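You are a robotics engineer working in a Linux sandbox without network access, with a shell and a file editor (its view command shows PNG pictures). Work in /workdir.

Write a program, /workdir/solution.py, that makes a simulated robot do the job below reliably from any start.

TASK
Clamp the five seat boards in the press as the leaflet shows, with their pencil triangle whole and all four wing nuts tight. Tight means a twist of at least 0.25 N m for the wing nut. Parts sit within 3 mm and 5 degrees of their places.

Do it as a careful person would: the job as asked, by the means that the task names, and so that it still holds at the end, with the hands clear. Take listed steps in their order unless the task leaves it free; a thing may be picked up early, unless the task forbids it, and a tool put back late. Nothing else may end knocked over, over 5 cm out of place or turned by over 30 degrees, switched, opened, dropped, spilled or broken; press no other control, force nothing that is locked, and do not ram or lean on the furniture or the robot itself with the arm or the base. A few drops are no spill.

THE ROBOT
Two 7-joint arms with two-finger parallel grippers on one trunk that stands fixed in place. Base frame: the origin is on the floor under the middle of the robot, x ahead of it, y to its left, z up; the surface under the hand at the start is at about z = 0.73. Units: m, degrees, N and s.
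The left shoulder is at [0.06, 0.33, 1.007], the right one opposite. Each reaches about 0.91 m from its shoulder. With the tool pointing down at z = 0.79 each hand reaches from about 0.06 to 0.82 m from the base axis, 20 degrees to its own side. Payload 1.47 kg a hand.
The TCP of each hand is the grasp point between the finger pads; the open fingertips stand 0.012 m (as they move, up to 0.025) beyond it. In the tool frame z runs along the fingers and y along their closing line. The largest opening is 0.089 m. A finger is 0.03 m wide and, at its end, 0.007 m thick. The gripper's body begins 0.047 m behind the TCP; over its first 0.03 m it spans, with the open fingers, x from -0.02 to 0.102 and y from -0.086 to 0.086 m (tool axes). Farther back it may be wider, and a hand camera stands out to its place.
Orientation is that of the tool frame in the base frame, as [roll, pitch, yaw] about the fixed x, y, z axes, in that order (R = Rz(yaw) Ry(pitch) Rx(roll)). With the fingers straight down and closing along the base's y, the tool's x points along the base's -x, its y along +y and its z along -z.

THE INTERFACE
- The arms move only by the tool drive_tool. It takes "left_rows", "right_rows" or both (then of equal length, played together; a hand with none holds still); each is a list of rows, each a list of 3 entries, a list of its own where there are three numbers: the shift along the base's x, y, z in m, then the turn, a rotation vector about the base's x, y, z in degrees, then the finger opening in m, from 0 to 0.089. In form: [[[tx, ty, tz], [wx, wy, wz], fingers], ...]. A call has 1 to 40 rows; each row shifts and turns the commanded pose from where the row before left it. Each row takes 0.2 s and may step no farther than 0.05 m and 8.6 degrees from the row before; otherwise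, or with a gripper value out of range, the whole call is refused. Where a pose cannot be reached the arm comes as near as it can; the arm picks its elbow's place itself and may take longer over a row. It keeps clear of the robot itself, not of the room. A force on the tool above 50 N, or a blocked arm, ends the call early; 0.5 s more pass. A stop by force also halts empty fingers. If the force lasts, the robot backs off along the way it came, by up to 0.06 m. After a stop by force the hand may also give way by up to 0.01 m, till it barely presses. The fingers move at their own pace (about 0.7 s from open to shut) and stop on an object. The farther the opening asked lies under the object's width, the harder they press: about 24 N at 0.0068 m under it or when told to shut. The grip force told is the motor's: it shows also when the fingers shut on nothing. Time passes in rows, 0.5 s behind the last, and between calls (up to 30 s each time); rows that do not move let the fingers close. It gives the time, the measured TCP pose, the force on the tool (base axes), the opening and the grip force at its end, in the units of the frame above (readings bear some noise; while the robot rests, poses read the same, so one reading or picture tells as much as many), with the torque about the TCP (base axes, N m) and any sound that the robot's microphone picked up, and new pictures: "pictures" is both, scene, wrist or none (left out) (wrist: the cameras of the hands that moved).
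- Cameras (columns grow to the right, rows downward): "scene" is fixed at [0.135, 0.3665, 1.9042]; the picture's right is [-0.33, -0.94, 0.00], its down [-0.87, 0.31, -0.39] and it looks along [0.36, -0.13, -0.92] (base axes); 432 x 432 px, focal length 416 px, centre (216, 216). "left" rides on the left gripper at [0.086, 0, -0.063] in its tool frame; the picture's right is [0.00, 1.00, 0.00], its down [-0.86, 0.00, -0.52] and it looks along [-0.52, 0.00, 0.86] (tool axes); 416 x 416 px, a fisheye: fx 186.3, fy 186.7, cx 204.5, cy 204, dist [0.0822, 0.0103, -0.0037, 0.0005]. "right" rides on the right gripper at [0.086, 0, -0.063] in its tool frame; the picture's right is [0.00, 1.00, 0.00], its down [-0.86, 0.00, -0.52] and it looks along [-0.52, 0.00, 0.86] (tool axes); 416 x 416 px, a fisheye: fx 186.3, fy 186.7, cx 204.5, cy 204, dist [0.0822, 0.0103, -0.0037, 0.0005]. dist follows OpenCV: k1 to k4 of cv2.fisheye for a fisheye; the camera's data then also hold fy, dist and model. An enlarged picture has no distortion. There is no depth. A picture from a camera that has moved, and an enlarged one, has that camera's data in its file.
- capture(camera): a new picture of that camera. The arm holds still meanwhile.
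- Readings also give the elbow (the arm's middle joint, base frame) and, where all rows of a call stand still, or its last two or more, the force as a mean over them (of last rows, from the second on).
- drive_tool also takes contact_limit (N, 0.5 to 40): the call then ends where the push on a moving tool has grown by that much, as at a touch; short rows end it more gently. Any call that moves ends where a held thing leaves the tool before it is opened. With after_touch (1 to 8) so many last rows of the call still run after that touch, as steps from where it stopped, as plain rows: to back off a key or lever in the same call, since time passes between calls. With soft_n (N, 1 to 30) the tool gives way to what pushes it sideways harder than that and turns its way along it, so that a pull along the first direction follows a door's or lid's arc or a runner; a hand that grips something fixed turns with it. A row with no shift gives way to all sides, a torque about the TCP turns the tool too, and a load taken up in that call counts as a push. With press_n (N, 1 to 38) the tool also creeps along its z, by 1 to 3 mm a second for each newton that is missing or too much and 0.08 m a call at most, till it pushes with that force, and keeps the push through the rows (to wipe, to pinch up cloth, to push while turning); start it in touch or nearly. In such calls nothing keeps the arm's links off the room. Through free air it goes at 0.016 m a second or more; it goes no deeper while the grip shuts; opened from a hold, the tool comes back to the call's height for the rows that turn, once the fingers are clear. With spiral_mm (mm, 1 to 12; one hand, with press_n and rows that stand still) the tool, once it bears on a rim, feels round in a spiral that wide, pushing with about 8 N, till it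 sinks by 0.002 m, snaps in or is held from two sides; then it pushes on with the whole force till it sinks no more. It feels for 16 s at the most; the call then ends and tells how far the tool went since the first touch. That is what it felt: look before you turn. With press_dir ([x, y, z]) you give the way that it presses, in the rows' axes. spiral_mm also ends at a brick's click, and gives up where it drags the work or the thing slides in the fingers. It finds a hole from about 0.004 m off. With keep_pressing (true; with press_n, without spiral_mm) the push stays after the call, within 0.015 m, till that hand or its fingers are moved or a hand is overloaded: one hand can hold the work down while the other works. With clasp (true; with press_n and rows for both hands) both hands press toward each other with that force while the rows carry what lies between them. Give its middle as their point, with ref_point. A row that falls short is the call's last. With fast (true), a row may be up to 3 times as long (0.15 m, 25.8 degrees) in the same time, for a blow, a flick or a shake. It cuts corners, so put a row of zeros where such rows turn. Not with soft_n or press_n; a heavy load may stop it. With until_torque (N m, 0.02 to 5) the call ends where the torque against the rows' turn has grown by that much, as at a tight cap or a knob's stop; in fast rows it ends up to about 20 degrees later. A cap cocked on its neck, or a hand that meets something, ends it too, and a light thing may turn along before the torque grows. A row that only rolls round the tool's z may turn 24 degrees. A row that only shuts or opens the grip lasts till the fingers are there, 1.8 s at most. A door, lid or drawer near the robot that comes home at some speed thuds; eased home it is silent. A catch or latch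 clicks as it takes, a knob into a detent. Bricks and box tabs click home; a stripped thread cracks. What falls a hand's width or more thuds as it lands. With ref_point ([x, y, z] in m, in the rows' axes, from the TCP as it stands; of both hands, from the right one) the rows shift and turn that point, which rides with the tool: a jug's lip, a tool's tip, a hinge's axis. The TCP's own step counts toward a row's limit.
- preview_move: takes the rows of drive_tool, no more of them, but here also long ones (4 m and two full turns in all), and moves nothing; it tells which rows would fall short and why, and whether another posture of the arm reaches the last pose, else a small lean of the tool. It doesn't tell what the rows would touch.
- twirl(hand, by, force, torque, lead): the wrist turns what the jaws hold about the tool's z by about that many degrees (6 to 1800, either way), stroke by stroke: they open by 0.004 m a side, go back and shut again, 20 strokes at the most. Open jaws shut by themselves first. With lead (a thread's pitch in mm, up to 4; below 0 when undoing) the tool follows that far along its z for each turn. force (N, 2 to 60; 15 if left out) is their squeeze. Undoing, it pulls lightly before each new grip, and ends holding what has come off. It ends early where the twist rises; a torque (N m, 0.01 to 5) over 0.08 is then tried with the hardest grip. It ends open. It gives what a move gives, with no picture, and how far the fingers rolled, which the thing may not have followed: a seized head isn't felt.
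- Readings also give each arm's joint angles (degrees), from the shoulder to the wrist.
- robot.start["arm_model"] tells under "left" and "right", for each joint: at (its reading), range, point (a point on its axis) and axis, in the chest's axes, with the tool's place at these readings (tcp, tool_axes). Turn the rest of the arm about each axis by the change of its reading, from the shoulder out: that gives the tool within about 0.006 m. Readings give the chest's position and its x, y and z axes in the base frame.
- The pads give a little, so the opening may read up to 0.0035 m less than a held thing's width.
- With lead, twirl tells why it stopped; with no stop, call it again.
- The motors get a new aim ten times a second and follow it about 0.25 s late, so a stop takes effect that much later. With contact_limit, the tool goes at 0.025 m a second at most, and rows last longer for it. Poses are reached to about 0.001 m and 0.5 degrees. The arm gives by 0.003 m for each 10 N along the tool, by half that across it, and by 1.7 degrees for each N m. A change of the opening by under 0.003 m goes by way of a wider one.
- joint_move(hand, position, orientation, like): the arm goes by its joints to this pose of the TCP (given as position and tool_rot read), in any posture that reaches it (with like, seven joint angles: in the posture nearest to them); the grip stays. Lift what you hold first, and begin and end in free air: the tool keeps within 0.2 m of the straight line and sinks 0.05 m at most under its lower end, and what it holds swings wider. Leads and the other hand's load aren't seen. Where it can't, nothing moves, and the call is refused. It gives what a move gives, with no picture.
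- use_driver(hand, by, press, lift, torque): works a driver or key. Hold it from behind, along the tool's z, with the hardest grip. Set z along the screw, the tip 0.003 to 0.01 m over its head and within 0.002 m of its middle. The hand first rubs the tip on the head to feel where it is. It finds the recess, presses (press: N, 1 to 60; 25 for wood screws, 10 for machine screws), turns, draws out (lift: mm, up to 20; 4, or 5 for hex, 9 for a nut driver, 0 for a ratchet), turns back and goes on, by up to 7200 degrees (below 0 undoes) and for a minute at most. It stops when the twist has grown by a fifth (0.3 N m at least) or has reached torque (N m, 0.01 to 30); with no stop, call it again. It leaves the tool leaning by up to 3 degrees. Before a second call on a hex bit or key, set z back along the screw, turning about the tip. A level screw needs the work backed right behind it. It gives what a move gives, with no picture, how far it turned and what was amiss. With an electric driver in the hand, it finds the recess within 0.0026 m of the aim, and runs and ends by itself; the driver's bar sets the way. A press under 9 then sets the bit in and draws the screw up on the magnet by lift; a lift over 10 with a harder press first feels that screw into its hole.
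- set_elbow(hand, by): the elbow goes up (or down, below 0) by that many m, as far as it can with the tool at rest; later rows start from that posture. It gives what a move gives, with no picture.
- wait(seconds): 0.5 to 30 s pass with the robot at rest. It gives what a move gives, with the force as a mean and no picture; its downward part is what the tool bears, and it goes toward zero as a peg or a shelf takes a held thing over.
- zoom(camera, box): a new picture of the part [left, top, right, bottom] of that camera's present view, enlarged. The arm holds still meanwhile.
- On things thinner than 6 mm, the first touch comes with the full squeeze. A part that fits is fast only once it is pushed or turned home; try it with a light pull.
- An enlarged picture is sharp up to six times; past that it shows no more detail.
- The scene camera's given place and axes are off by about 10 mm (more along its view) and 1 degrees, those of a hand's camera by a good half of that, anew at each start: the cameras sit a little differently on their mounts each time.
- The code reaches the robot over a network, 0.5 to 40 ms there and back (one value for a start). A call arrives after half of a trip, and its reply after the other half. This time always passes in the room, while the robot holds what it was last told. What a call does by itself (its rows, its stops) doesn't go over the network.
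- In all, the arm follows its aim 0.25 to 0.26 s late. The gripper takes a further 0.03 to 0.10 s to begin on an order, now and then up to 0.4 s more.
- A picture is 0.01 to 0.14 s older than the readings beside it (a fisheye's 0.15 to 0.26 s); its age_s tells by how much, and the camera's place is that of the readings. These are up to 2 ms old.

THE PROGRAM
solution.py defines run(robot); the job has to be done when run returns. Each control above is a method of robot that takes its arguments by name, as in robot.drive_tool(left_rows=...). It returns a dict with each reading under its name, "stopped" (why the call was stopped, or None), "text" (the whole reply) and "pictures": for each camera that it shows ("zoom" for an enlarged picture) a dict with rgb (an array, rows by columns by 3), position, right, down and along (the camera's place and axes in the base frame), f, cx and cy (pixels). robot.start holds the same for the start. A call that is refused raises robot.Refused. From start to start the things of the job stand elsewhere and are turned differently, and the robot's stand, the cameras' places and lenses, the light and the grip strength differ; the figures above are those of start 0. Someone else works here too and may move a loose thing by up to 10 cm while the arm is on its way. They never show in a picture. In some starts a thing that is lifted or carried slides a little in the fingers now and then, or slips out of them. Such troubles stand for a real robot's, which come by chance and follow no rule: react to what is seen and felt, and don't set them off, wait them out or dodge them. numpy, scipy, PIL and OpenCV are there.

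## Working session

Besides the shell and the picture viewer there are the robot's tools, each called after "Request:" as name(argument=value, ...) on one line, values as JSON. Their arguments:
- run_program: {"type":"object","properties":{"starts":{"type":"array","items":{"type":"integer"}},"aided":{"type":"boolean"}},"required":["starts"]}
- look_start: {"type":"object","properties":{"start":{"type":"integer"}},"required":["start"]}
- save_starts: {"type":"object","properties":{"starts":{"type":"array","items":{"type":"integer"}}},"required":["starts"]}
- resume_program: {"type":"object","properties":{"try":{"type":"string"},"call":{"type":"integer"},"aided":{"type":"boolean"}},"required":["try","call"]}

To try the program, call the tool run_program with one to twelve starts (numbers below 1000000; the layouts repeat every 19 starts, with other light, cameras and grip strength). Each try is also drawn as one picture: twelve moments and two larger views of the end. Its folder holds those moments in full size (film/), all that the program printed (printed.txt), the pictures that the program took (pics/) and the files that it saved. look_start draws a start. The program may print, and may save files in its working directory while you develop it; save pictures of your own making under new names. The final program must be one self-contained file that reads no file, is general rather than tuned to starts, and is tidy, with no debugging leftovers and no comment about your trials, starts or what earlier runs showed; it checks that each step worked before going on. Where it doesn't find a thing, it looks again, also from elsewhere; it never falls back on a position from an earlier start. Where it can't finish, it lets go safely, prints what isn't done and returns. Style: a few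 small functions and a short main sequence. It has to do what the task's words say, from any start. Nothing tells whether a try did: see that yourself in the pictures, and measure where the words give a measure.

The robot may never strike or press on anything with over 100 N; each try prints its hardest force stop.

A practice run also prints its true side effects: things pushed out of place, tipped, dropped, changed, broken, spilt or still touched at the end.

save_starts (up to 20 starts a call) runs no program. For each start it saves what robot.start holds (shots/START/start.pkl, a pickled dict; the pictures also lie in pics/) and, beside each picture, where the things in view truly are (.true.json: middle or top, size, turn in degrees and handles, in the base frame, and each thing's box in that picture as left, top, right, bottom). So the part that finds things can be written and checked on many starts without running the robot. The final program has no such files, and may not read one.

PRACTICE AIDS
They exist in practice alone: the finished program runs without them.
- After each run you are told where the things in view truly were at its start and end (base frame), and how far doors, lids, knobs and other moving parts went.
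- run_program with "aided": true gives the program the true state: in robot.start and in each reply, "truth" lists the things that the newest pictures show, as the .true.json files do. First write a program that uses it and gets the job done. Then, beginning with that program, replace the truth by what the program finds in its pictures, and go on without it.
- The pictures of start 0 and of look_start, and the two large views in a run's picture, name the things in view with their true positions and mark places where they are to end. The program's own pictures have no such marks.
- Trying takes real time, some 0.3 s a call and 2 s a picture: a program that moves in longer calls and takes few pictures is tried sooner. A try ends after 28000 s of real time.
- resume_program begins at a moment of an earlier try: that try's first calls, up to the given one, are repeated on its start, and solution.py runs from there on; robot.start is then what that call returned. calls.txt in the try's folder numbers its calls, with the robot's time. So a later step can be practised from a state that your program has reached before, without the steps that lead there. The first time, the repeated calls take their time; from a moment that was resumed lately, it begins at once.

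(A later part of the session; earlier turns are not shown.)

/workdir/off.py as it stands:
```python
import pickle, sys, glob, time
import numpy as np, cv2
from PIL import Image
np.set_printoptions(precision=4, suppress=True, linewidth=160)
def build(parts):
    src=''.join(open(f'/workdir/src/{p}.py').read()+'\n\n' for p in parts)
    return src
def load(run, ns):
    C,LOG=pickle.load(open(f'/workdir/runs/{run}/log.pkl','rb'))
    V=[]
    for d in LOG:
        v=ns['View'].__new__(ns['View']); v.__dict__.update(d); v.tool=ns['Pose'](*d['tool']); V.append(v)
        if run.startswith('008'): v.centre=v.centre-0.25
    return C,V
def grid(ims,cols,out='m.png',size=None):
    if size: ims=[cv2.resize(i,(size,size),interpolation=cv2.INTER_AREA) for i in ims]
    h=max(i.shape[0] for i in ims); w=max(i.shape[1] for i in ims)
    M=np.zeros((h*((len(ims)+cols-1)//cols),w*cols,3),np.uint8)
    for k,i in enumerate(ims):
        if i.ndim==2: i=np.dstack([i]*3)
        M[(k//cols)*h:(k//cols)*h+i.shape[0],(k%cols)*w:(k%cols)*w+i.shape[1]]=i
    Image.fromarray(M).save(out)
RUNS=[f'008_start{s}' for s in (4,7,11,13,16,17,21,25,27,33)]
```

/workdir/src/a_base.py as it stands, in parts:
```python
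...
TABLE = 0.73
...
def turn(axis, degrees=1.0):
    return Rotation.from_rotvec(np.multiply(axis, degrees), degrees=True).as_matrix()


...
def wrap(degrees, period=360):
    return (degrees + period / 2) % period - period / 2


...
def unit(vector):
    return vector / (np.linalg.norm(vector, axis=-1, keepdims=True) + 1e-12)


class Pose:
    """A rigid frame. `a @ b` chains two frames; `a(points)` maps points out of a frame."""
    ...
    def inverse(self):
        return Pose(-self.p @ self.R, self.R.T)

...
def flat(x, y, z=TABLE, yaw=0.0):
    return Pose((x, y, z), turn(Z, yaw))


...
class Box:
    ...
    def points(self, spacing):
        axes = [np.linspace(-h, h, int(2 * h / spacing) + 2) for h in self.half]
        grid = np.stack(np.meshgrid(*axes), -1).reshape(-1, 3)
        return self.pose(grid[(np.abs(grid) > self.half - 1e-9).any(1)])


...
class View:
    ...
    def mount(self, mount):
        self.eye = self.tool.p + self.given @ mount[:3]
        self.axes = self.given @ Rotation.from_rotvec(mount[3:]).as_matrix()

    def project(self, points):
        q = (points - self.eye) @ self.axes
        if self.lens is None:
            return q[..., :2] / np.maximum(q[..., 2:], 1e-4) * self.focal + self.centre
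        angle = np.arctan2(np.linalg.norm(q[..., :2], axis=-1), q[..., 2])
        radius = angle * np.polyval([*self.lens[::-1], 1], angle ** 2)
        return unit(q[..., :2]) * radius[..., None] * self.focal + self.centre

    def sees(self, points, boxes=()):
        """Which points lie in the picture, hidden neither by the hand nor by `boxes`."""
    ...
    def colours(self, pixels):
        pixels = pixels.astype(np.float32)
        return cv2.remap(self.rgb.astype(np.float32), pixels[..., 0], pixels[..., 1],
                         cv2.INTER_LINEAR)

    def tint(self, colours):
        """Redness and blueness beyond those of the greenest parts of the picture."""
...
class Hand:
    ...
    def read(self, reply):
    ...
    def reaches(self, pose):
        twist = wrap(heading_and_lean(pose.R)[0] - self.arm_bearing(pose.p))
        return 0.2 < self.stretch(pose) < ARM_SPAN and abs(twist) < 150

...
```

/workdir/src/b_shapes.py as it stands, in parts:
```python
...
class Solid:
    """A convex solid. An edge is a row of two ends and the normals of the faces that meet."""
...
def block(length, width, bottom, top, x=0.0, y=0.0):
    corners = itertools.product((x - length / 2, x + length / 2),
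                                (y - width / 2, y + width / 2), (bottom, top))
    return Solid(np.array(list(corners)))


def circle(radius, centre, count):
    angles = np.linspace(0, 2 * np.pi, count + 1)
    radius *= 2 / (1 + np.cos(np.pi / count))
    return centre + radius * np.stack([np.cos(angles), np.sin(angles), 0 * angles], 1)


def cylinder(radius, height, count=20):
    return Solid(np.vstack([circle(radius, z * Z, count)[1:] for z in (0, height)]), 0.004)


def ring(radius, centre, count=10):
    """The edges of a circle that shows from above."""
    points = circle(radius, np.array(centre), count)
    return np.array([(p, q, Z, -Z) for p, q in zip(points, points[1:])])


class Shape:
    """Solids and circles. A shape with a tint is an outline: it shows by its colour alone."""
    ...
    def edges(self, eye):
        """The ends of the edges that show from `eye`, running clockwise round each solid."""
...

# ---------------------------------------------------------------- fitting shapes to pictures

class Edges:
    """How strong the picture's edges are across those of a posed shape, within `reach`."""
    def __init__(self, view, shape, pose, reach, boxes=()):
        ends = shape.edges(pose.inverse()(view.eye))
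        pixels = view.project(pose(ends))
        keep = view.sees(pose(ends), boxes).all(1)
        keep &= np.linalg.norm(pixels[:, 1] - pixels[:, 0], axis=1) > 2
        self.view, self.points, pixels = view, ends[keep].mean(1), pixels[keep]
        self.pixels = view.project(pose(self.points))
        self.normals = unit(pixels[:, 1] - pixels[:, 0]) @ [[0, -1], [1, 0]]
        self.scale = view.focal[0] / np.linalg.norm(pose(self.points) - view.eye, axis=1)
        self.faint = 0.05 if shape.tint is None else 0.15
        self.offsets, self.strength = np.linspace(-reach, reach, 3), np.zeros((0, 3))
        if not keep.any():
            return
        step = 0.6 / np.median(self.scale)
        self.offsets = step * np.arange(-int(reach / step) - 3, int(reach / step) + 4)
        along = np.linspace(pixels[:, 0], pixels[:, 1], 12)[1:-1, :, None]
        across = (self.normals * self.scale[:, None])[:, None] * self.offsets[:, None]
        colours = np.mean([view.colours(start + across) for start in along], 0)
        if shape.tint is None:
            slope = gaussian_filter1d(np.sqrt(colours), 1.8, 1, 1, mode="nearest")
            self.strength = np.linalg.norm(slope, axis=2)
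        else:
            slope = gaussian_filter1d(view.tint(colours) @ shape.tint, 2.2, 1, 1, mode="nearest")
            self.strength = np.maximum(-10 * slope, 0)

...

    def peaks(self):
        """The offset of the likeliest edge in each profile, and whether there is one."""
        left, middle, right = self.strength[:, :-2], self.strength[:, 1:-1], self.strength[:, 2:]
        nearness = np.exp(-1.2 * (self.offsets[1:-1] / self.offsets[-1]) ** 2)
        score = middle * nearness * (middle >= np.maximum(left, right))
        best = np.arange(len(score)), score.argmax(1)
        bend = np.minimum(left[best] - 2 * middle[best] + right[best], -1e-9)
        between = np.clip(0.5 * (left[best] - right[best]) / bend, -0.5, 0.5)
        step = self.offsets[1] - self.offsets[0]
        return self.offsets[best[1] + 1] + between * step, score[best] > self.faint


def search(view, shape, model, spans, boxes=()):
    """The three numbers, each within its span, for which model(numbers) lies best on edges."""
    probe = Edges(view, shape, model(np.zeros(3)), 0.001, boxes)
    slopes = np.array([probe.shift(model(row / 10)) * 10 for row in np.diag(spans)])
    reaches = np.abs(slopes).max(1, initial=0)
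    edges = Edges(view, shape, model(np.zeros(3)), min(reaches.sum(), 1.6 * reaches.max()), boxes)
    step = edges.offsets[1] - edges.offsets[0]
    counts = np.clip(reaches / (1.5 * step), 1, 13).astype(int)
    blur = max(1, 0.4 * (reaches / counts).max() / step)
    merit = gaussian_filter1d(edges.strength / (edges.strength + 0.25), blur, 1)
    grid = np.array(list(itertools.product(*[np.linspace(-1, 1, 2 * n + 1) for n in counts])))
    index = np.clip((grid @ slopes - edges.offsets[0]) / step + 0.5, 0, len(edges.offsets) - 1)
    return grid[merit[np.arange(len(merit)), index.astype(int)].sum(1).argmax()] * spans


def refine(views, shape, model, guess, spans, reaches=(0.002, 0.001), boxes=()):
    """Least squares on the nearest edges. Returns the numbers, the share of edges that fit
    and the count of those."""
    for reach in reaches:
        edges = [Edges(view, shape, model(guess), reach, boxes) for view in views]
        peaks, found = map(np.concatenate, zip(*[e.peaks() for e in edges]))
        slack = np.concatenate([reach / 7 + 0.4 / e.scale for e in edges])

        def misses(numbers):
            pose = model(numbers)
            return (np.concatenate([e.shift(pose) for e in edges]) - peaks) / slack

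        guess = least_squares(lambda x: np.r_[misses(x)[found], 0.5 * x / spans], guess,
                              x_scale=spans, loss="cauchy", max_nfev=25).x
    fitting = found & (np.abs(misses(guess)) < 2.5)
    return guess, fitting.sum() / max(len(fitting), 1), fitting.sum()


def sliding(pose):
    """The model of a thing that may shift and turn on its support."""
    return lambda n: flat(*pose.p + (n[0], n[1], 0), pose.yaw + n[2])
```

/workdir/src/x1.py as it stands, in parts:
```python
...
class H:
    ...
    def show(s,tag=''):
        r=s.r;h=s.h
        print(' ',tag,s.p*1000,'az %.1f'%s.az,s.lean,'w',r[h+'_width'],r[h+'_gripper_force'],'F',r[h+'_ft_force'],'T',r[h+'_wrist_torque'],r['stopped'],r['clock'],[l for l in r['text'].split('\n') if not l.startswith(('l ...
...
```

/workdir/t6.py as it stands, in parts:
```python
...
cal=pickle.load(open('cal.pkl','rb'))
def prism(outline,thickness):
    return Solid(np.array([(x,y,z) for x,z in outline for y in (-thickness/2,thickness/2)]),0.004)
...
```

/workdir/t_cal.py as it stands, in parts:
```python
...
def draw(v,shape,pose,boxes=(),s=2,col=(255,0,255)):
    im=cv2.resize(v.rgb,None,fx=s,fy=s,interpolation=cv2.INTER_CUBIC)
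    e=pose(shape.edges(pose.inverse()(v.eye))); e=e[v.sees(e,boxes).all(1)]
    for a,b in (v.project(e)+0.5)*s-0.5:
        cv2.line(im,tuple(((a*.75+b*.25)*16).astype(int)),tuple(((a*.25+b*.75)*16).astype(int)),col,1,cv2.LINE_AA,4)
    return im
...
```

View /workdir/m.png

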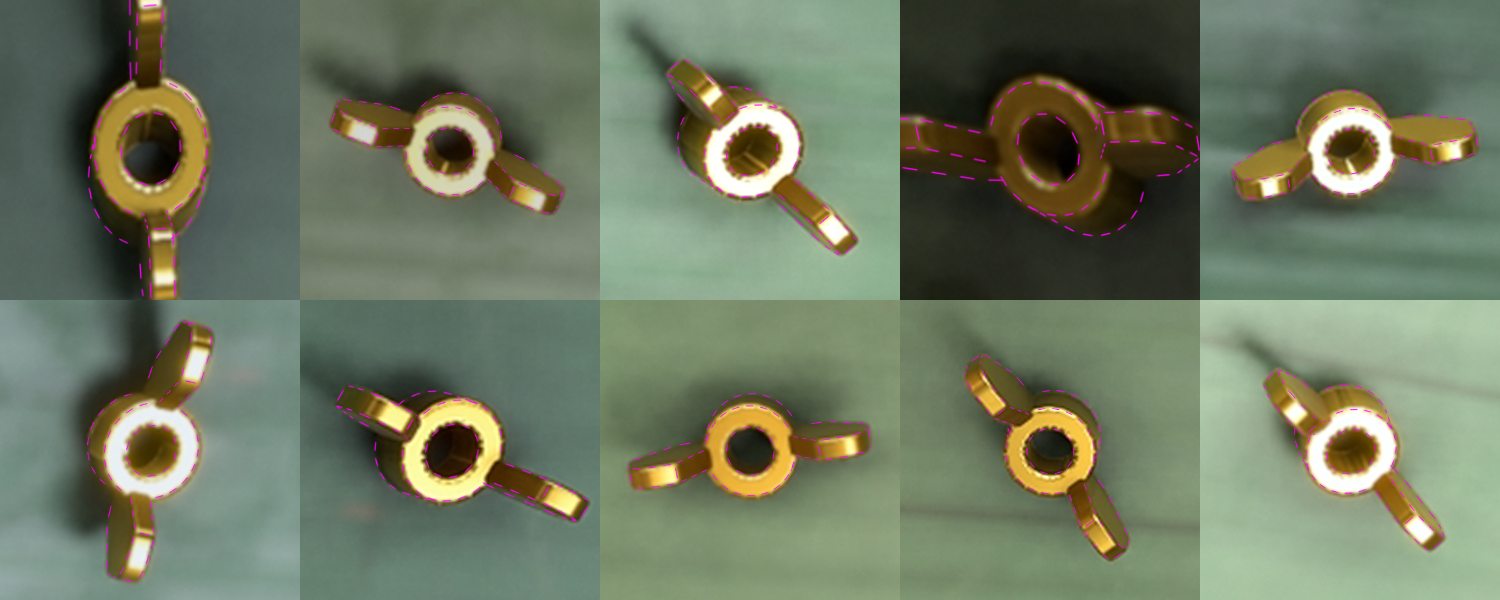

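```bash
cd /workdir && cat > t7.py <<'EOF'
from t_cal import *
cal=pickle.load(open('cal.pkl','rb'))
ims=[]
for r in RUNS:
  C,V=load(r,globals())
  for v in V:
    if v.tag=='survey': sv=v
    if v.tag=='part' and v.thing['name']=='wing nut':
        d=unit(np.array(v.thing['centre'])-v.eye)
        a=np.degrees(np.arccos(d@sv.axes[:,2])); 
        if a>38: print(r,round(a),round(np.degrees(np.arccos(min(1,v.axes[:,2]@sv.axes[:,2])))),v.focal,v.centre,v.thing['centre'],v.eye); ims.append(v.rgb)
grid(ims[:8],4,size=330)
EOF
python t7.py
```

```text
008_start4 38 0 [800.7 800.7] [149.1 859.4] [0.906, -0.289, 0.741] [ 0.7928 -0.2758  1.1101]
008_start13 40 0 [761.4 761.4] [642.5 731.7] [0.857, -0.106, 0.741] [ 0.7929 -0.2795  1.1105]
008_start16 38 0 [775.9 775.9] [-32.9 807. ] [0.581, -0.31, 0.741] [ 0.5299 -0.2344  1.1025]
008_start17 40 0 [758.8 758.8] [750.5 596.4] [0.446, -0.024, 0.741] [ 0.5229 -0.2318  1.1022]
008_start25 44 0 [697.9 697.9] [219.3 906.6] [0.608, -0.216, 0.741] [ 0.5279 -0.2349  1.1026]
008_start27 38 0 [793.9 793.9] [-214.8  722.4] [0.563, -0.38, 0.741] [ 0.5281 -0.2307  1.1018]
```

View /workdir/m.png

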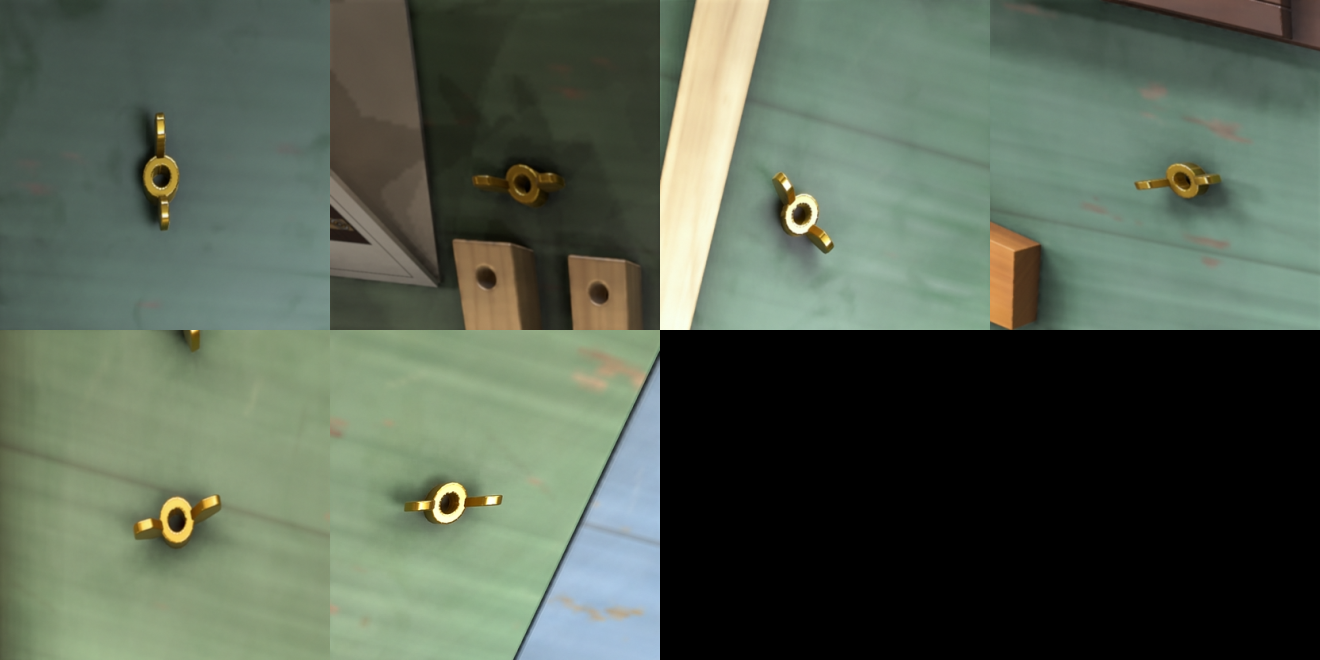

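```bash
cd /workdir && python - <<'EOF'
s=open('src/b_shapes.py').read()
a=s.index("        self.view, self.points, pixels = view"); b=s.index("        self.faint")
s=s[:a]+'''        self.view, self.points, pixels = view, ends[keep].mean(1), pixels[keep]
        middle, ends = pose(self.points), pose(ends[keep])
        self.pixels = view.project(middle)
        self.normals = unit(pixels[:, 1] - pixels[:, 0]) @ [[0, -1], [1, 0]]
        aside = middle + 0.001 * unit(np.cross(ends[:, 1] - ends[:, 0], middle - view.eye))
        self.scale = 1000 * np.abs(((view.project(aside) - self.pixels) * self.normals).sum(1))
'''+s[b:]
s=s.replace('''def ring(radius''','''def prism(profile, thickness, axes=(0, 1, 2)):
    corners = [(x, y, z) for x, z in profile for y in (-thickness / 2, thickness / 2)]
    return Solid(np.array(corners)[:, axes], 0.006)


def ring(radius''')
a=s.index("def cylinder"); b=s.index("def prism")
s=s[:a]+'''def cone(foot, top, height):
    return Solid(np.vstack([circle(foot, 0 * Z, 20)[1:], circle(top, height * Z, 20)[1:]]))


'''+s[b:]
s=s.replace('''

# ---------------------------------------------------------------- fitting''','''LEAFLET = Shape([prism([(0, 0), (0.002, 0), (0.07, 0.11), (0.068, 0.11)], 0.425)], tint=(0.7, 0.7))


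class Kind:
    def __init__(self, name, size, tint, spread, solids=None, rings=(), pencil=None):
        self.name, self.size, self.tint, self.spread = name, np.array(size), tint, spread
        solids = [block(size[0], size[1], 0, size[2])] if solids is None else solids
        self.shape, self.pencil = Shape(solids, rings), pencil
        self.outline = Shape(solids, tint=unit(np.array(tint))) if solids else self.shape

    def paint(self, tint):
        return np.clip(2 - np.linalg.norm((tint - self.tint) / self.spread, axis=-1), 0, 1)

    def box(self, pose):
        return Box(pose, self.size * (-0.5, -0.5, 0), self.size * (0.5, 0.5, 1))


def board_kind(index):
    """A seat board, with points on its share of the pencil triangle, whose tip lies to +y."""
    width, edge = BOARD_WIDTHS[index], sum(BOARD_WIDTHS[:index])
    depths = np.linspace(max(edge + 0.005, 0.012), min(edge + width - 0.005, 0.198), 12)
    pencil = [(side * 0.245 * (depth - 0.0067), edge + width / 2 - depth, 0.02)
              for depth in depths for side in (1, -1)]
    return Kind(f"board {index + 1}", (0.22, width, 0.02), (0.62, -0.37), (0.2, 0.16),
                pencil=np.array(pencil))


BOARD_WIDTHS = (0.048, 0.036, 0.052, 0.040, 0.044)
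BOARDS = [board_kind(index) for index in range(5)]
WEDGE_END = [(s * y, z) for y, z in ((0.01, 0), (0.015, 0.01), (0.015, 0.046)) for s in (1, -1)]
WEDGE = Kind("wedge", (0.08, 0.03, 0.046), (0.8, -0.05), (0.2, 0.16),
             [prism(WEDGE_END, 0.08, (1, 0, 2))])
BAR = Kind("bar", (0.338, 0.03, 0.026), (0.33, -0.08), (0.13, 0.15),
           rings=[ring(0.0055, (x, 0, 0.026)) for x in (0.152, -0.152)])
WASHER = Kind("washer", (0.026, 0.026, 0.008), (0.24, 0.22), (0.14, 0.14), [],
              [ring(0.0128, (0, 0, 0.008), 24), ring(0.0046, (0, 0, 0.008))])
WING = np.array([(6, 2), (14, 3), (21.5, 11.5), (21, 19), (18, 21.2), (12.7, 21.2), (6, 9)]) / 1000
NUT = Kind("wing nut", (0.044, 0.017, 0.022), (0.33, -0.8), (0.3, 0.35),
           [cone(0.0085, 0.008, 0.0106)] + [prism(WING * (s, 1), 0.0036) for s in (1, -1)],
           [ring(0.0043, (0, 0, 0.0106))])


# ---------------------------------------------------------------- fitting''')
open('src/b_shapes.py','w').write(s)
EOF
cat > src/c_map.py <<'EOF'
def locate(view, kind, model, spans, boxes=()):
    """The pose within the spans at which a part lies in the picture, or None."""
    spans = np.array(spans)
    numbers = search(view, kind.outline, model, spans, boxes)
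    numbers = refine([view], kind.outline, model, numbers, spans, (0.003,), boxes)[0]
    numbers, share, count = refine([view], kind.shape, model, numbers, spans, boxes=boxes)
    return model(numbers), share, count


def pencil_shade(view, kind, pose, boxes=()):
    """How much darker than the wood beside them this board's pencil lines show."""
    lines = pose(kind.pencil[:, None] + np.outer((0, -0.005, 0.005), X))
    red = view.colours(view.project(lines))[view.sees(lines, boxes).all(1), :, 0] + 1
    return np.mean(1 - red[:, 0] / red[:, 1:].min(1)) if len(red) > 5 else 0


# ---------------------------------------------------------------- finding things

class Map:
    """A picture laid out on a level plane."""
    STEP = 0.002

    def __init__(self, view, centre, half, height, boxes=()):
        steps = np.arange(-int(half / self.STEP), int(half / self.STEP) + 1) * self.STEP
        grid = np.meshgrid(centre[0] + steps, centre[1] + steps, TABLE + height)
        self.points = np.stack(grid, -1)[:, :, 0]
        self.seen = view.sees(self.points, boxes)
        self.colours = view.colours(view.project(self.points))
        self.tint = view.tint(self.colours)

    def rectangles(self, paint, length, width, yaws):
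        """How well a lone rectangle of this paint fits at each point, and at which yaw."""
        reach = int(np.hypot(length, width) / 2 / self.STEP) + 6
        offsets = np.stack(np.meshgrid(*[np.arange(-reach, reach + 1) * self.STEP] * 2), -1)
        paint, scores = np.where(self.seen, paint, 0.3).astype(np.float32), []
        for yaw in yaws:
            outside = np.abs(offsets @ turn(Z, yaw)[:2, :2]) - (length / 2, width / 2)
            inside = outside.max(-1) < 0
            ends, sides = [(outside[..., k] > 0.003) & (outside[..., k] < 0.011)
                           & (outside[..., 1 - k] < 0) for k in (0, 1)]
            kernel = inside / inside.sum() - 0.3 * ends / ends.sum() - 0.5 * sides / sides.sum()
            scores.append(cv2.filter2D(paint, -1, kernel.astype(np.float32)))
        return np.max(scores, 0), yaws[np.argmax(scores, 0)]

    def discs(self, radius):
        """How well a disc that is greyer than its surroundings fits at each point."""
        layers = np.dstack([np.sqrt(self.colours) / 8, 2 * self.tint]).astype(np.float32)
        layers, contrasts = cv2.GaussianBlur(layers, (0, 0), 0.8), []
        for spoke in circle(1 / self.STEP, 0, 12)[1:, :2]:
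            inner, outer = [np.roll(layers, np.round(-spoke[::-1] * r).astype(int), (0, 1))
                            for r in (radius - 0.004, radius + 0.005)]
            step = inner - outer
            contrasts.append(np.abs(step[..., :3].mean(-1)) + step[..., 3:].min(-1))
        return 2 * np.sort(contrasts, 0)[1:6].mean(0) * self.seen, np.zeros(self.seen.shape)

    def candidates(self, kind, count):
        """The likeliest places of a part of this kind, best first."""
        length, width = kind.size[:2]
        if kind is WASHER:
            scores, yaws = self.discs(length / 2)
        else:
            scores, yaws = self.rectangles(kind.paint(self.tint), length, min(width, 0.6 * length),
                                           np.arange(0, 180, max(3, 0.6 / length)))
        for _ in range(count):
            best = np.unravel_index(scores.argmax(), scores.shape)
            pose = flat(*self.points[best][:2], yaw=yaws[best])
            yield pose, scores[best]
            near = np.abs(pose.inverse()(self.points)[..., :2]) < (0.8 * length, max(width, 0.03))
            scores[near.all(-1)] = 0
EOF
cat > t8.py <<'EOF'
from t_cal import *
cal=pickle.load(open('cal.pkl','rb'))
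NAMES={'seat board':BOARDS[4],'wedge block':WEDGE,'clamping bar':BAR,'thick washer':WASHER,'wing nut':NUT}
def tpose(t): return flat(*t['centre'][:2],yaw=t['yaw']+(90 if t['size'][1]>t['size'][0] else 0))
def leaflet(v,press):
    model=sliding(press@Pose((0.155,0,0))); spans=np.array([0.04,0.08,7])
    n=search(v,LEAFLET,model,spans); n,s,c=refine([v],LEAFLET,model,n,spans,(0.012,0.006)); return model(n),s,c
if __name__=='__main__':
  ims=[]; st={k:([],[]) for k in NAMES}
  for r in RUNS:
    C,V=load(r,globals())
    for v in V: v.mount(cal[r][v.hand][0])
    press=flat(*cal[r]['left'][1],cal[r]['left'][2])
    lf,s,c=leaflet(V[0],press); print(r,(lf.p-press.p)[:2],round(lf.yaw,1),round(s,2),c); ims.append(draw(V[0],LEAFLET,lf)[:260])
    boxes=[Box(press,(-.123,-.175,0),(.123,.175,.032)),Box(lf@Pose(R=turn(Y,32)),(0,-.215,0),(0.003,.215,.3))]
    for v,c in zip([v for v in V if v.tag=='survey'],[(0.78,0.5),(0.45,0.42),(0.78,-0.28),(0.45,-0.25)]):
        for n,k in NAMES.items():
            t0=time.time(); m=Map(v,c,0.34,k.size[2]*0.8,boxes); cs=list(m.candidates(k,7)); dt=time.time()-t0
            T=[t for t in v.truth if t['name']==n]; hit=set()
            for p,s in cs:
                d=[np.linalg.norm(tpose(t).p-p.p) for t in T]
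                if d and min(d)<0.012: i=int(np.argmin(d)); hit.add(i); st[n][0].append((s,min(d)*1000,abs(wrap(p.yaw-tpose(T[i]).yaw,180))*(k is not WASHER),dt))
                elif -0.55<p.p[1]<0.72 and 0.25<p.p[0]<1 and (not d or min(d)>0.6*k.size[0]): st[n][1].append(s)
            for i,t in enumerate(T):
                P=k.box(tpose(t)).points(0.03)
                if i not in hit and v.sees(P,boxes).all() and abs(P[:,:2]-c).max()<0.33: print('  miss',n,t['centre'],c)
  for n,(a,b) in st.items(): print(n,len(a),np.percentile(a,[0,5,50,95,100],axis=0).T.round(2).tolist(),'false',np.sort(b)[::-1][:8].round(2))
  grid(ims,2)
EOF
python t8.py
```

```text
008_start4 [ 0.1856 -0.0027] -0.1 0.87 85
008_start7 [ 0.1856 -0.0003] 0.1 0.91 88
008_start11 [0.1629 0.0225] -3.2 0.7 72
008_start13 [0.1626 0.0099] -1.1 0.87 104
008_start16 [0.168 0.023] -4.5 0.88 88
008_start17 [0.1879 0.0005] -0.0 0.91 100
  miss wing nut [0.749, -0.381, 0.741] (0.78, -0.28)
008_start21 [0.1807 0.0047] 0.9 1.0 99
008_start25 [ 0.1665 -0.012 ] 0.2 0.89 101
008_start27 [ 0.1852 -0.0001] -0.0 1.0 82
008_start33 [0.1803 0.0195] 2.4 0.94 95
  miss wing nut [0.395, -0.333, 0.741] (0.45, -0.25)
  miss wing nut [0.516, -0.243, 0.741] (0.45, -0.25)
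seat board 73 [[0.35, 0.56, 0.88, 0.98, 0.99], [0.0, 1.0, 2.0, 7.95, 10.77], [0.0, 0.0, 1.0, 2.0, 9.0], [0.36, 0.36, 0.38, 0.43, 0.43]] false [0.36 0.31 0.3  0.25 0.24 0.23 0.23 0.23]
wedge block 13 [[0.66, 0.67, 0.84, 0.94, 0.98], [0.0, 0.6, 2.83, 5.15, 5.39], [0.0, 0.3, 1.0, 4.4, 6.5], [0.25, 0.25, 0.26, 0.27, 0.27]] false [0.65 0.65 0.65 0.61 0.6  0.59 0.59 0.58]
clamping bar 30 [[0.38, 0.46, 0.66, 0.89, 0.93], [0.0, 1.0, 3.16, 10.1, 11.7], [0.0, 0.0, 1.0, 3.0, 3.0], [0.45, 0.45, 0.46, 0.49, 0.49]] false [0.47 0.42 0.42 0.4  0.4  0.4  0.38 0.37]
thick washer 54 [[0.49, 0.58, 1.13, 1.85, 1.93], [0.0, 0.0, 1.41, 4.17, 6.4], [0.0, 0.0, 0.0, 0.0, 0.0], [0.18, 0.18, 0.19, 0.2, 0.21]] false [0.55 0.49 0.48 0.45 0.43 0.42 0.41 0.4 ]
wing nut 61 [[0.19, 0.26, 0.47, 0.67, 0.75], [1.0, 1.0, 4.47, 8.06, 11.05], [0.36, 0.55, 4.55, 18.36, 53.45], [0.18, 0.18, 0.18, 0.19, 0.2]] false [0.45 0.44 0.43 0.43 0.41 0.41 0.41 0.4 ]
```

View /workdir/m.png

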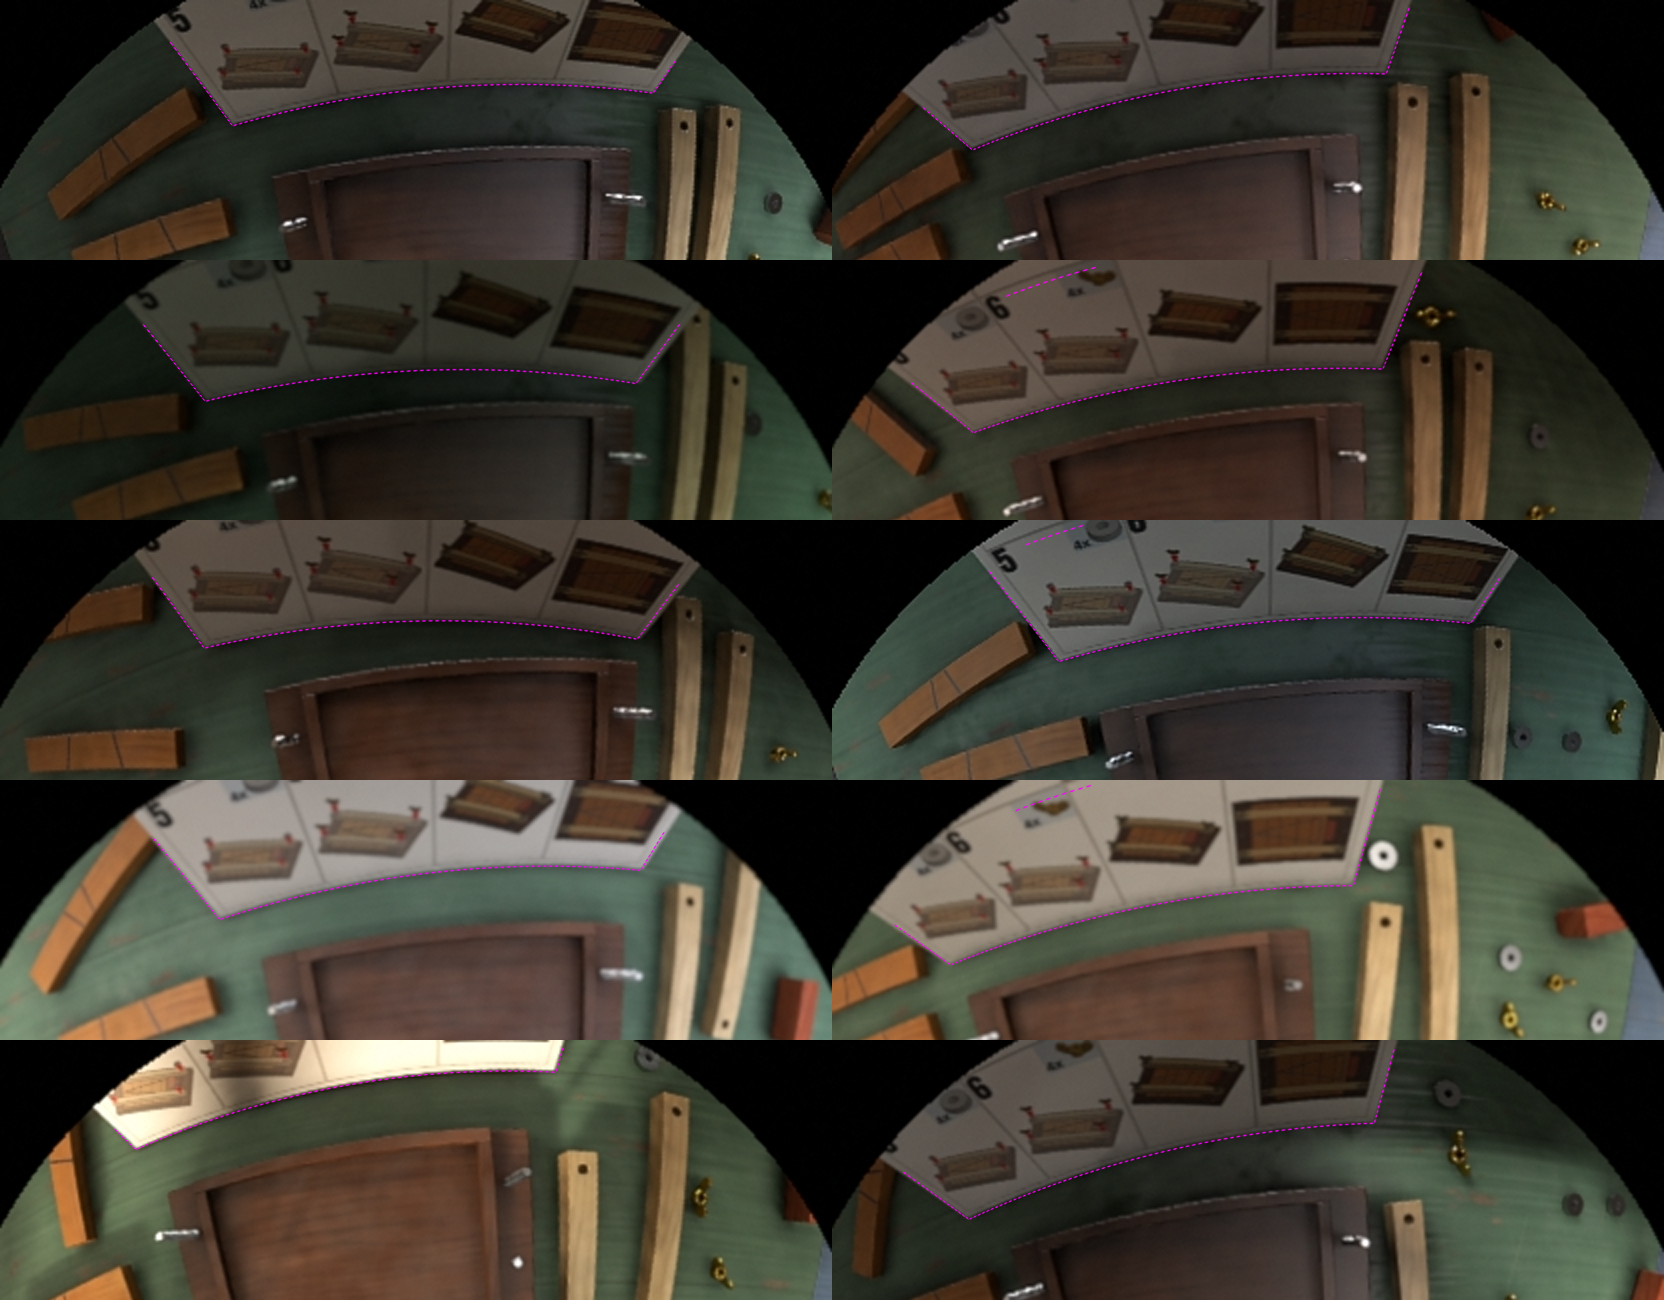

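```bash
cd /workdir && python - <<'EOF'
s=open('src/b_shapes.py').read()
s=s.replace('''    def __init__(self, name, size, tint, spread, solids=None, rings=(), pencil=None):
        self.name, self.size, self.tint, self.spread = name, np.array(size), tint, spread
''','''    """A kind of part. `paint` tells from redness and blueness how well a colour suits it."""

    def __init__(self, name, size, tint, paint, solids=None, rings=(), pencil=None):
        self.name, self.size, self.paint = name, np.array(size), paint
''')
s=s.replace('''    def paint(self, tint):
        return np.clip(2 - np.linalg.norm((tint - self.tint) / self.spread, axis=-1), 0, 1)

''','')
s=s.replace('''def board_kind(index):''','''def ramp(value, none, full):
    return np.clip((value - none) / (full - none), 0, 1)


def board_kind(index):''')
s=s.replace('''(0.62, -0.37), (0.2, 0.16),
                pencil''','''(0.62, -0.37),
                lambda red, blue: ramp(red, 0.25, 0.45) * ramp(blue, -0.05, -0.2), pencil''')
s=s.replace('''(0.8, -0.05), (0.2, 0.16),
''','''(0.8, -0.05),
             lambda red, blue: ramp(red + blue, 0.35, 0.55) * ramp(red, 0.4, 0.6),
''')
s=s.replace('''(0.33, -0.08), (0.13, 0.15),
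''','''(0.33, -0.08),
           lambda red, blue: ramp(red - blue, 0.1, 0.25) * ramp(red, 0.65, 0.45),
''')
s=s.replace('''(0.24, 0.22), (0.14, 0.14), [],''','''(0.24, 0.22),
              lambda red, blue: ramp(blue, -0.05, 0.08) * ramp(abs(red - blue), 0.25, 0.12), [],''')
s=s.replace('''(0.33, -0.8), (0.3, 0.35),
''','''(0.33, -0.8),
           lambda red, blue: ramp(-blue - 0.75 * red, 0.03, 0.25) * ramp(red, 0, 0.1),
''')
open('src/b_shapes.py','w').write(s)
s=open('src/c_map.py').read()
s=s.replace("self.rectangles(kind.paint(self.tint), length, min(width, 0.6 * length),\n                                           np.arange(0, 180, max(3, 0.6 / length)))","self.rectangles(kind.paint(*np.moveaxis(self.tint, 2, 0)), length, width,\n                                           np.arange(0, 180, max(3, 0.6 / length)))")
open('src/c_map.py','w').write(s)
EOF
python t8.py | tail -n +11
cat > t9.py <<'EOF'
from t8 import *
rng=np.random.default_rng(0)
st={k:([],[]) for k in NAMES}; bad=[]
def examine(v,k,p,boxes):
    yaws=np.arange(0,180,30) if k is NUT else [0]
    sp=(0.012,0.012,{NUT:15,WASHER:1,WEDGE:10}.get(k,4))
    return max([locate(v,k,sliding(flat(*p.p,p.yaw+y)),sp,boxes) for y in yaws],key=lambda r:r[1])
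for r in RUNS:
    C,V=load(r,globals())
    for v in V: v.mount(cal[r][v.hand][0])
    for v in V:
        if v.tag=='survey': T=v.truth
        if v.tag!='part': continue
        t=v.thing; n=t['name']; k=NAMES[n]; tp=tpose(t)
        p=flat(*tp.p+[*rng.uniform(-.008,.008,2),0],tp.yaw+rng.uniform(-1,1)*{NUT:90,WEDGE:7}.get(k,3))
        t0=time.time()
        q,s,c=examine(v,k,p,[])
        extra=(0,0)
        if n=='seat board':
            opts=sorted([(pencil_shade(v,b,flat(*q.p,q.yaw+y)),i,y) for i,b in enumerate(BOARDS) for y in(0,180)])[::-1]
            b=BOARDS[opts[0][1]]; q,s,c=locate(v,b,sliding(flat(*q.p,q.yaw+opts[0][2])),(0.004,0.006,1.5))
            if b.size[1]!=min(t['size'][:2]) or abs(wrap(q.yaw-tp.yaw))>5: print('wrong board',r,t,opts[:3])
            extra=(opts[0][0],opts[1][0])
        e=np.linalg.norm(q.p-tp.p)*1000; ey=abs(wrap(q.yaw-tp.yaw,180))*(k is not WASHER)
        st[n][0].append((s,c,e,ey,time.time()-t0,*extra))
        if e>2.2 or ey>2 or s<0.7: bad.append(draw(v,(b if n=='seat board' else k).shape,q,s=1)); print(r,n,round(e,1),round(ey,1),round(s,2),c)
        for n2,k2 in NAMES.items():
            if k2.size[0]>0.1 and k.size[0]<0.1: continue
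            p=flat(*tp.p+[*rng.uniform(-1,1,2)*(0.04 if n2==n else 0.02),0],rng.uniform(0,180))
            q,s,c=examine(v,k2,p,[])
            if all(np.linalg.norm(tpose(u).p-q.p)>0.006 for u in T if u['name']==n2): st[n2][1].append((round(float(s),2),int(c),n[:7]))
for n,(a,b) in st.items(): print(n,len(a),np.percentile(a,[0,5,50,95,100],axis=0).T.round(2).tolist(),'\n   false',sorted(b)[::-1][:6])
if bad: grid(bad[:12],4)
EOF
python t9.py
```

```text
008_start27 [ 0.1852 -0.0001] -0.0 1.0 82
008_start33 [0.1803 0.0195] 2.4 0.94 95
  miss wing nut [0.395, -0.333, 0.741] (0.45, -0.25)
  miss wing nut [0.516, -0.243, 0.741] (0.45, -0.25)
seat board 72 [[0.36, 0.61, 0.87, 0.99, 1.0], [0.0, 0.55, 2.0, 8.25, 10.77], [0.0, 0.0, 1.0, 2.0, 12.0], [0.42, 0.42, 0.46, 0.52, 0.53]] false [0.42 0.36 0.32 0.32 0.31 0.26 0.26 0.25]
wedge block 13 [[0.7, 0.71, 0.86, 0.95, 0.98], [0.0, 0.0, 2.0, 3.69, 4.47], [0.0, 0.3, 1.5, 6.5, 6.5], [0.3, 0.3, 0.31, 0.34, 0.34]] false [0.6  0.6  0.58 0.58 0.57 0.56 0.56 0.55]
clamping bar 27 [[0.38, 0.46, 0.64, 0.89, 0.93], [0.0, 1.12, 3.61, 8.38, 11.7], [0.0, 0.0, 1.0, 2.7, 3.0], [0.52, 0.52, 0.56, 0.64, 0.66]] false [0.43 0.42 0.39 0.38 0.36 0.34 0.32 0.32]
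thick washer 54 [[0.49, 0.58, 1.13, 1.85, 1.93], [0.0, 0.0, 1.41, 4.17, 6.4], [0.0, 0.0, 0.0, 0.0, 0.0], [0.21, 0.22, 0.23, 0.24, 0.24]] false [0.55 0.49 0.48 0.45 0.43 0.42 0.41 0.4 ]
wing nut 60 [[0.17, 0.22, 0.44, 0.69, 0.76], [1.0, 2.0, 4.74, 9.22, 9.49], [0.36, 0.36, 6.0, 20.73, 53.45], [0.2, 0.21, 0.22, 0.23, 0.3]] false [0.36 0.31 0.3  0.3  0.29 0.28 0.27 0.26]
008_start4 wing nut 5.4 2.1 0.58 41
008_start7 seat board 0.6 0.4 0.7 48
008_start11 seat board 0.1 0.4 0.66 48
008_start11 clamping bar 2.3 0.1 0.92 107
008_start25 seat board 0.4 0.0 0.7 48
008_start25 seat board 2.7 0.2 1.0 71
seat board 49 [[0.66, 0.7, 0.99, 1.0, 1.0], [44.0, 46.0, 68.0, 76.0, 78.0], [0.06, 0.18, 0.8, 1.56, 2.72], [0.0, 0.02, 0.23, 0.53, 0.58], [0.04, 0.04, 0.04, 0.05, 0.06], [0.27, 0.35, 0.5, 0.61, 0.62], [-0.01, -0.01, -0.0, 0.11, 0.11]] 
   false [(0.75, 55, 'clampin'), (0.63, 46, 'clampin'), (0.6, 30, 'clampin'), (0.58, 40, 'seat bo'), (0.57, 39, 'clampin'), (0.57, 39, 'clampin')]
wedge block 11 [[0.81, 0.84, 0.99, 1.0, 1.0], [35.0, 50.0, 76.0, 79.5, 80.0], [0.35, 0.43, 0.68, 1.89, 2.15], [0.13, 0.16, 0.44, 0.64, 0.68], [0.02, 0.02, 0.03, 0.03, 0.03], [0.0, 0.0, 0.0, 0.0, 0.0], [0.0, 0.0, 0.0, 0.0, 0.0]] 
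   false [(0.65, 44, 'clampin'), (0.63, 38, 'clampin'), (0.61, 45, 'clampin'), (0.6, 48, 'clampin'), (0.6, 46, 'clampin'), (0.59, 47, 'seat bo')]
clamping bar 17 [[0.92, 0.93, 0.98, 1.0, 1.0], [75.0, 78.2, 114.0, 119.0, 119.0], [0.33, 0.35, 1.31, 2.19, 2.33], [0.02, 0.02, 0.24, 0.4, 0.45], [0.02, 0.02, 0.02, 0.03, 0.04], [0.0, 0.0, 0.0, 0.0, 0.0], [0.0, 0.0, 0.0, 0.0, 0.0]] 
   false [(0.83, 86, 'clampin'), (0.75, 92, 'clampin'), (0.69, 82, 'clampin'), (0.62, 72, 'clampin'), (0.61, 72, 'clampin'), (0.6, 71, 'clampin')]
thick washer 34 [[0.79, 0.93, 1.0, 1.0, 1.0], [27.0, 31.65, 34.0, 34.0, 34.0], [0.12, 0.18, 0.73, 1.72, 1.94], [0.0, 0.0, 0.0, 0.0, 0.0], [0.01, 0.01, 0.02, 0.02, 0.02], [0.0, 0.0, 0.0, 0.0, 0.0], [0.0, 0.0, 0.0, 0.0, 0.0]] 
   false [(0.76, 26, 'wing nu'), (0.76, 26, 'wing nu'), (0.76, 26, 'clampin'), (0.74, 25, 'clampin'), (0.74, 25, 'clampin'), (0.71, 24, 'clampin')]
wing nut 38 [[0.58, 0.87, 0.94, 0.97, 0.99], [41.0, 59.4, 67.0, 70.0, 71.0], [0.13, 0.28, 0.93, 1.77, 5.36], [0.0, 0.03, 0.27, 0.62, 2.11], [0.16, 0.16, 0.18, 0.2, 0.27], [0.0, 0.0, 0.0, 0.0, 0.0], [0.0, 0.0, 0.0, 0.0, 0.0]] 
   false [(1.0, 9, 'clampin'), (0.79, 50, 'clampin'), (0.77, 43, 'clampin'), (0.72, 41, 'clampin'), (0.71, 46, 'wing nu'), (0.7, 30, 'clampin')]<string>:492: RuntimeWarning: invalid value encountered in divide
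<string>:492: RuntimeWarning: invalid value encountered in cast
<string>:493: RuntimeWarning: invalid value encountered in scalar divide
<string>:495: RuntimeWarning: overflow encountered in scalar multiply
```

```bash
cd /workdir && python - <<'EOF'
s=open('src/b_shapes.py').read()
s=s.replace('''    def peaks(self):''','''    def on_edges(self):
        """Which of the shape's edges lie on the strongest edge of their profile, or nearly so."""
        middle = len(self.offsets) // 2
        here = self.strength[:, middle - 1:middle + 2].max(1)
        return (here > self.faint) & (here > 0.6 * self.strength.max(1))

    def peaks(self):''')
s=s.replace('''    """Least squares on the nearest edges. Returns the numbers, the share of edges that fit
    and the count of those."""''','''    """The model's numbers by least squares on the nearest edges, within ever smaller reaches."""''')
s=s.replace('''    fitting = found & (np.abs(misses(guess)) < 2.5)
    return guess, fitting.sum() / max(len(fitting), 1), fitting.sum()
''','''    return guess


def agreement(views, shape, pose, boxes=(), least=12):
    """The share of a shape's visible edges that the pictures bear out."""
    borne = np.concatenate([Edges(view, shape, pose, 0.003, boxes).on_edges() for view in views])
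    return borne.sum() / max(len(borne), least)
''')
s=s.replace('''    slopes = np.array([probe''','''    if len(probe.points) < 4:
        return np.zeros(3)
    slopes = np.array([probe''')
s=s.replace("reaches = np.abs(slopes).max(1, initial=0)","reaches = np.abs(slopes).max(1)")
s=s.replace("    counts = np.clip(reaches","    counts = np.clip(reaches")
s=s.replace('''        self.outline = Shape(solids, tint=unit(np.array(tint))) if solids else self.shape
''','''        self.outline = Shape(solids, tint=unit(np.array(tint))) if solids else self.shape
        middles = [solid.edges[:, :2].mean(1) for solid in solids] or [rings[0][:, 0]]
        self.skin = np.vstack([0.7 * points + 0.3 * points.mean(0) for points in middles])
''')
open('src/b_shapes.py','w').write(s)
s=open('src/c_map.py').read()
a=s.index("def locate"); b=s.index("def pencil_shade")
s=s[:a]+'''def locate(view, kind, model, spans, boxes=()):
    """The pose within the spans at which a part fits the picture best, and how well."""
    spans, fits = np.array(spans), []
    for shape in {kind.outline, kind.shape}:
        numbers = search(view, shape, model, spans, boxes)
        numbers = refine([view], shape, model, numbers, spans, (0.003,), boxes)
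        pose = model(refine([view], kind.shape, model, numbers, spans, boxes=boxes))
        skin = pose(kind.skin)
        colours = view.colours(view.project(skin)[None])[0, view.sees(skin, boxes)]
        painted = kind.paint(*view.tint(colours).T).sum() / max(len(colours), 1)
        fits.append((pose, agreement([view], kind.shape, pose, boxes) * min(1, 2 * painted)))
    return max(fits, key=lambda fit: fit[1])


'''+s[b:]
open('src/c_map.py','w').write(s)
s=open('t9.py').read()
s=s.replace("q,s,c=examine","c=0;q,s=examine").replace("q,s,c=locate","q,s=locate").replace("s<0.7","s<0.55")
open('t9.py','w').write(s)
s=open('t8.py').read()
s=s.replace("n,s,c=refine([v],LEAFLET,model,n,spans,(0.012,0.006)); return model(n),s,c","n=refine([v],LEAFLET,model,n,spans,(0.012,0.006)); return model(n),agreement([v],LEAFLET,model(n)),0")
open('t8.py','w').write(s)
EOF
python t9.py
```

```text
008_start4 wing nut 1.7 1.2 0.51 0
008_start11 clamping bar 2.3 0.1 1.0 0
008_start25 seat board 2.7 0.2 1.0 0
008_start33 clamping bar 0.4 0.2 0.31 0
seat board 49 [[0.71, 0.72, 1.0, 1.0, 1.0], [0.0, 0.0, 0.0, 0.0, 0.0], [0.06, 0.18, 0.8, 1.56, 2.71], [0.0, 0.02, 0.23, 0.53, 0.58], [0.07, 0.08, 0.09, 0.11, 0.11], [0.27, 0.33, 0.49, 0.6, 0.62], [-0.01, -0.01, -0.0, 0.11, 0.11]] 
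   false [(0.54, 0, 'seat bo'), (0.52, 0, 'seat bo'), (0.51, 0, 'seat bo'), (0.5, 0, 'seat bo'), (0.48, 0, 'seat bo'), (0.46, 0, 'seat bo')]
wedge block 11 [[0.82, 0.85, 0.95, 1.0, 1.0], [0.0, 0.0, 0.0, 0.0, 0.0], [0.35, 0.43, 0.68, 1.89, 2.15], [0.13, 0.16, 0.44, 0.64, 0.68], [0.06, 0.06, 0.06, 0.07, 0.07], [0.0, 0.0, 0.0, 0.0, 0.0], [0.0, 0.0, 0.0, 0.0, 0.0]] 
   false [(0.38, 0, 'wedge b'), (0.34, 0, 'wedge b'), (0.28, 0, 'wedge b'), (0.27, 0, 'wedge b'), (0.22, 0, 'wedge b'), (0.19, 0, 'wedge b')]
clamping bar 17 [[0.31, 0.76, 0.99, 1.0, 1.0], [0.0, 0.0, 0.0, 0.0, 0.0], [0.33, 0.35, 1.31, 2.19, 2.33], [0.02, 0.02, 0.24, 0.4, 0.45], [0.04, 0.04, 0.06, 0.07, 0.07], [0.0, 0.0, 0.0, 0.0, 0.0], [0.0, 0.0, 0.0, 0.0, 0.0]] 
   false [(0.74, 0, 'clampin'), (0.73, 0, 'clampin'), (0.66, 0, 'clampin'), (0.63, 0, 'clampin'), (0.56, 0, 'clampin'), (0.53, 0, 'clampin')]
thick washer 34 [[0.74, 0.86, 1.0, 1.0, 1.0], [0.0, 0.0, 0.0, 0.0, 0.0], [0.12, 0.18, 0.73, 1.72, 1.94], [0.0, 0.0, 0.0, 0.0, 0.0], [0.02, 0.02, 0.02, 0.02, 0.02], [0.0, 0.0, 0.0, 0.0, 0.0], [0.0, 0.0, 0.0, 0.0, 0.0]] 
   false [(0.71, 0, 'clampin'), (0.56, 0, 'thick w'), (0.42, 0, 'wing nu'), (0.41, 0, 'wing nu'), (0.41, 0, 'thick w'), (0.41, 0, 'clampin')]
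wing nut 38 [[0.51, 0.66, 0.81, 0.9, 0.92], [0.0, 0.0, 0.0, 0.0, 0.0], [0.13, 0.28, 0.93, 1.7, 2.17], [0.0, 0.03, 0.27, 0.62, 1.22], [0.37, 0.38, 0.42, 0.47, 0.5], [0.0, 0.0, 0.0, 0.0, 0.0], [0.0, 0.0, 0.0, 0.0, 0.0]] 
   false [(0.44, 0, 'wing nu'), (0.43, 0, 'wing nu'), (0.39, 0, 'wing nu'), (0.3, 0, 'wing nu'), (0.25, 0, 'wing nu'), (0.25, 0, 'wing nu')]
```

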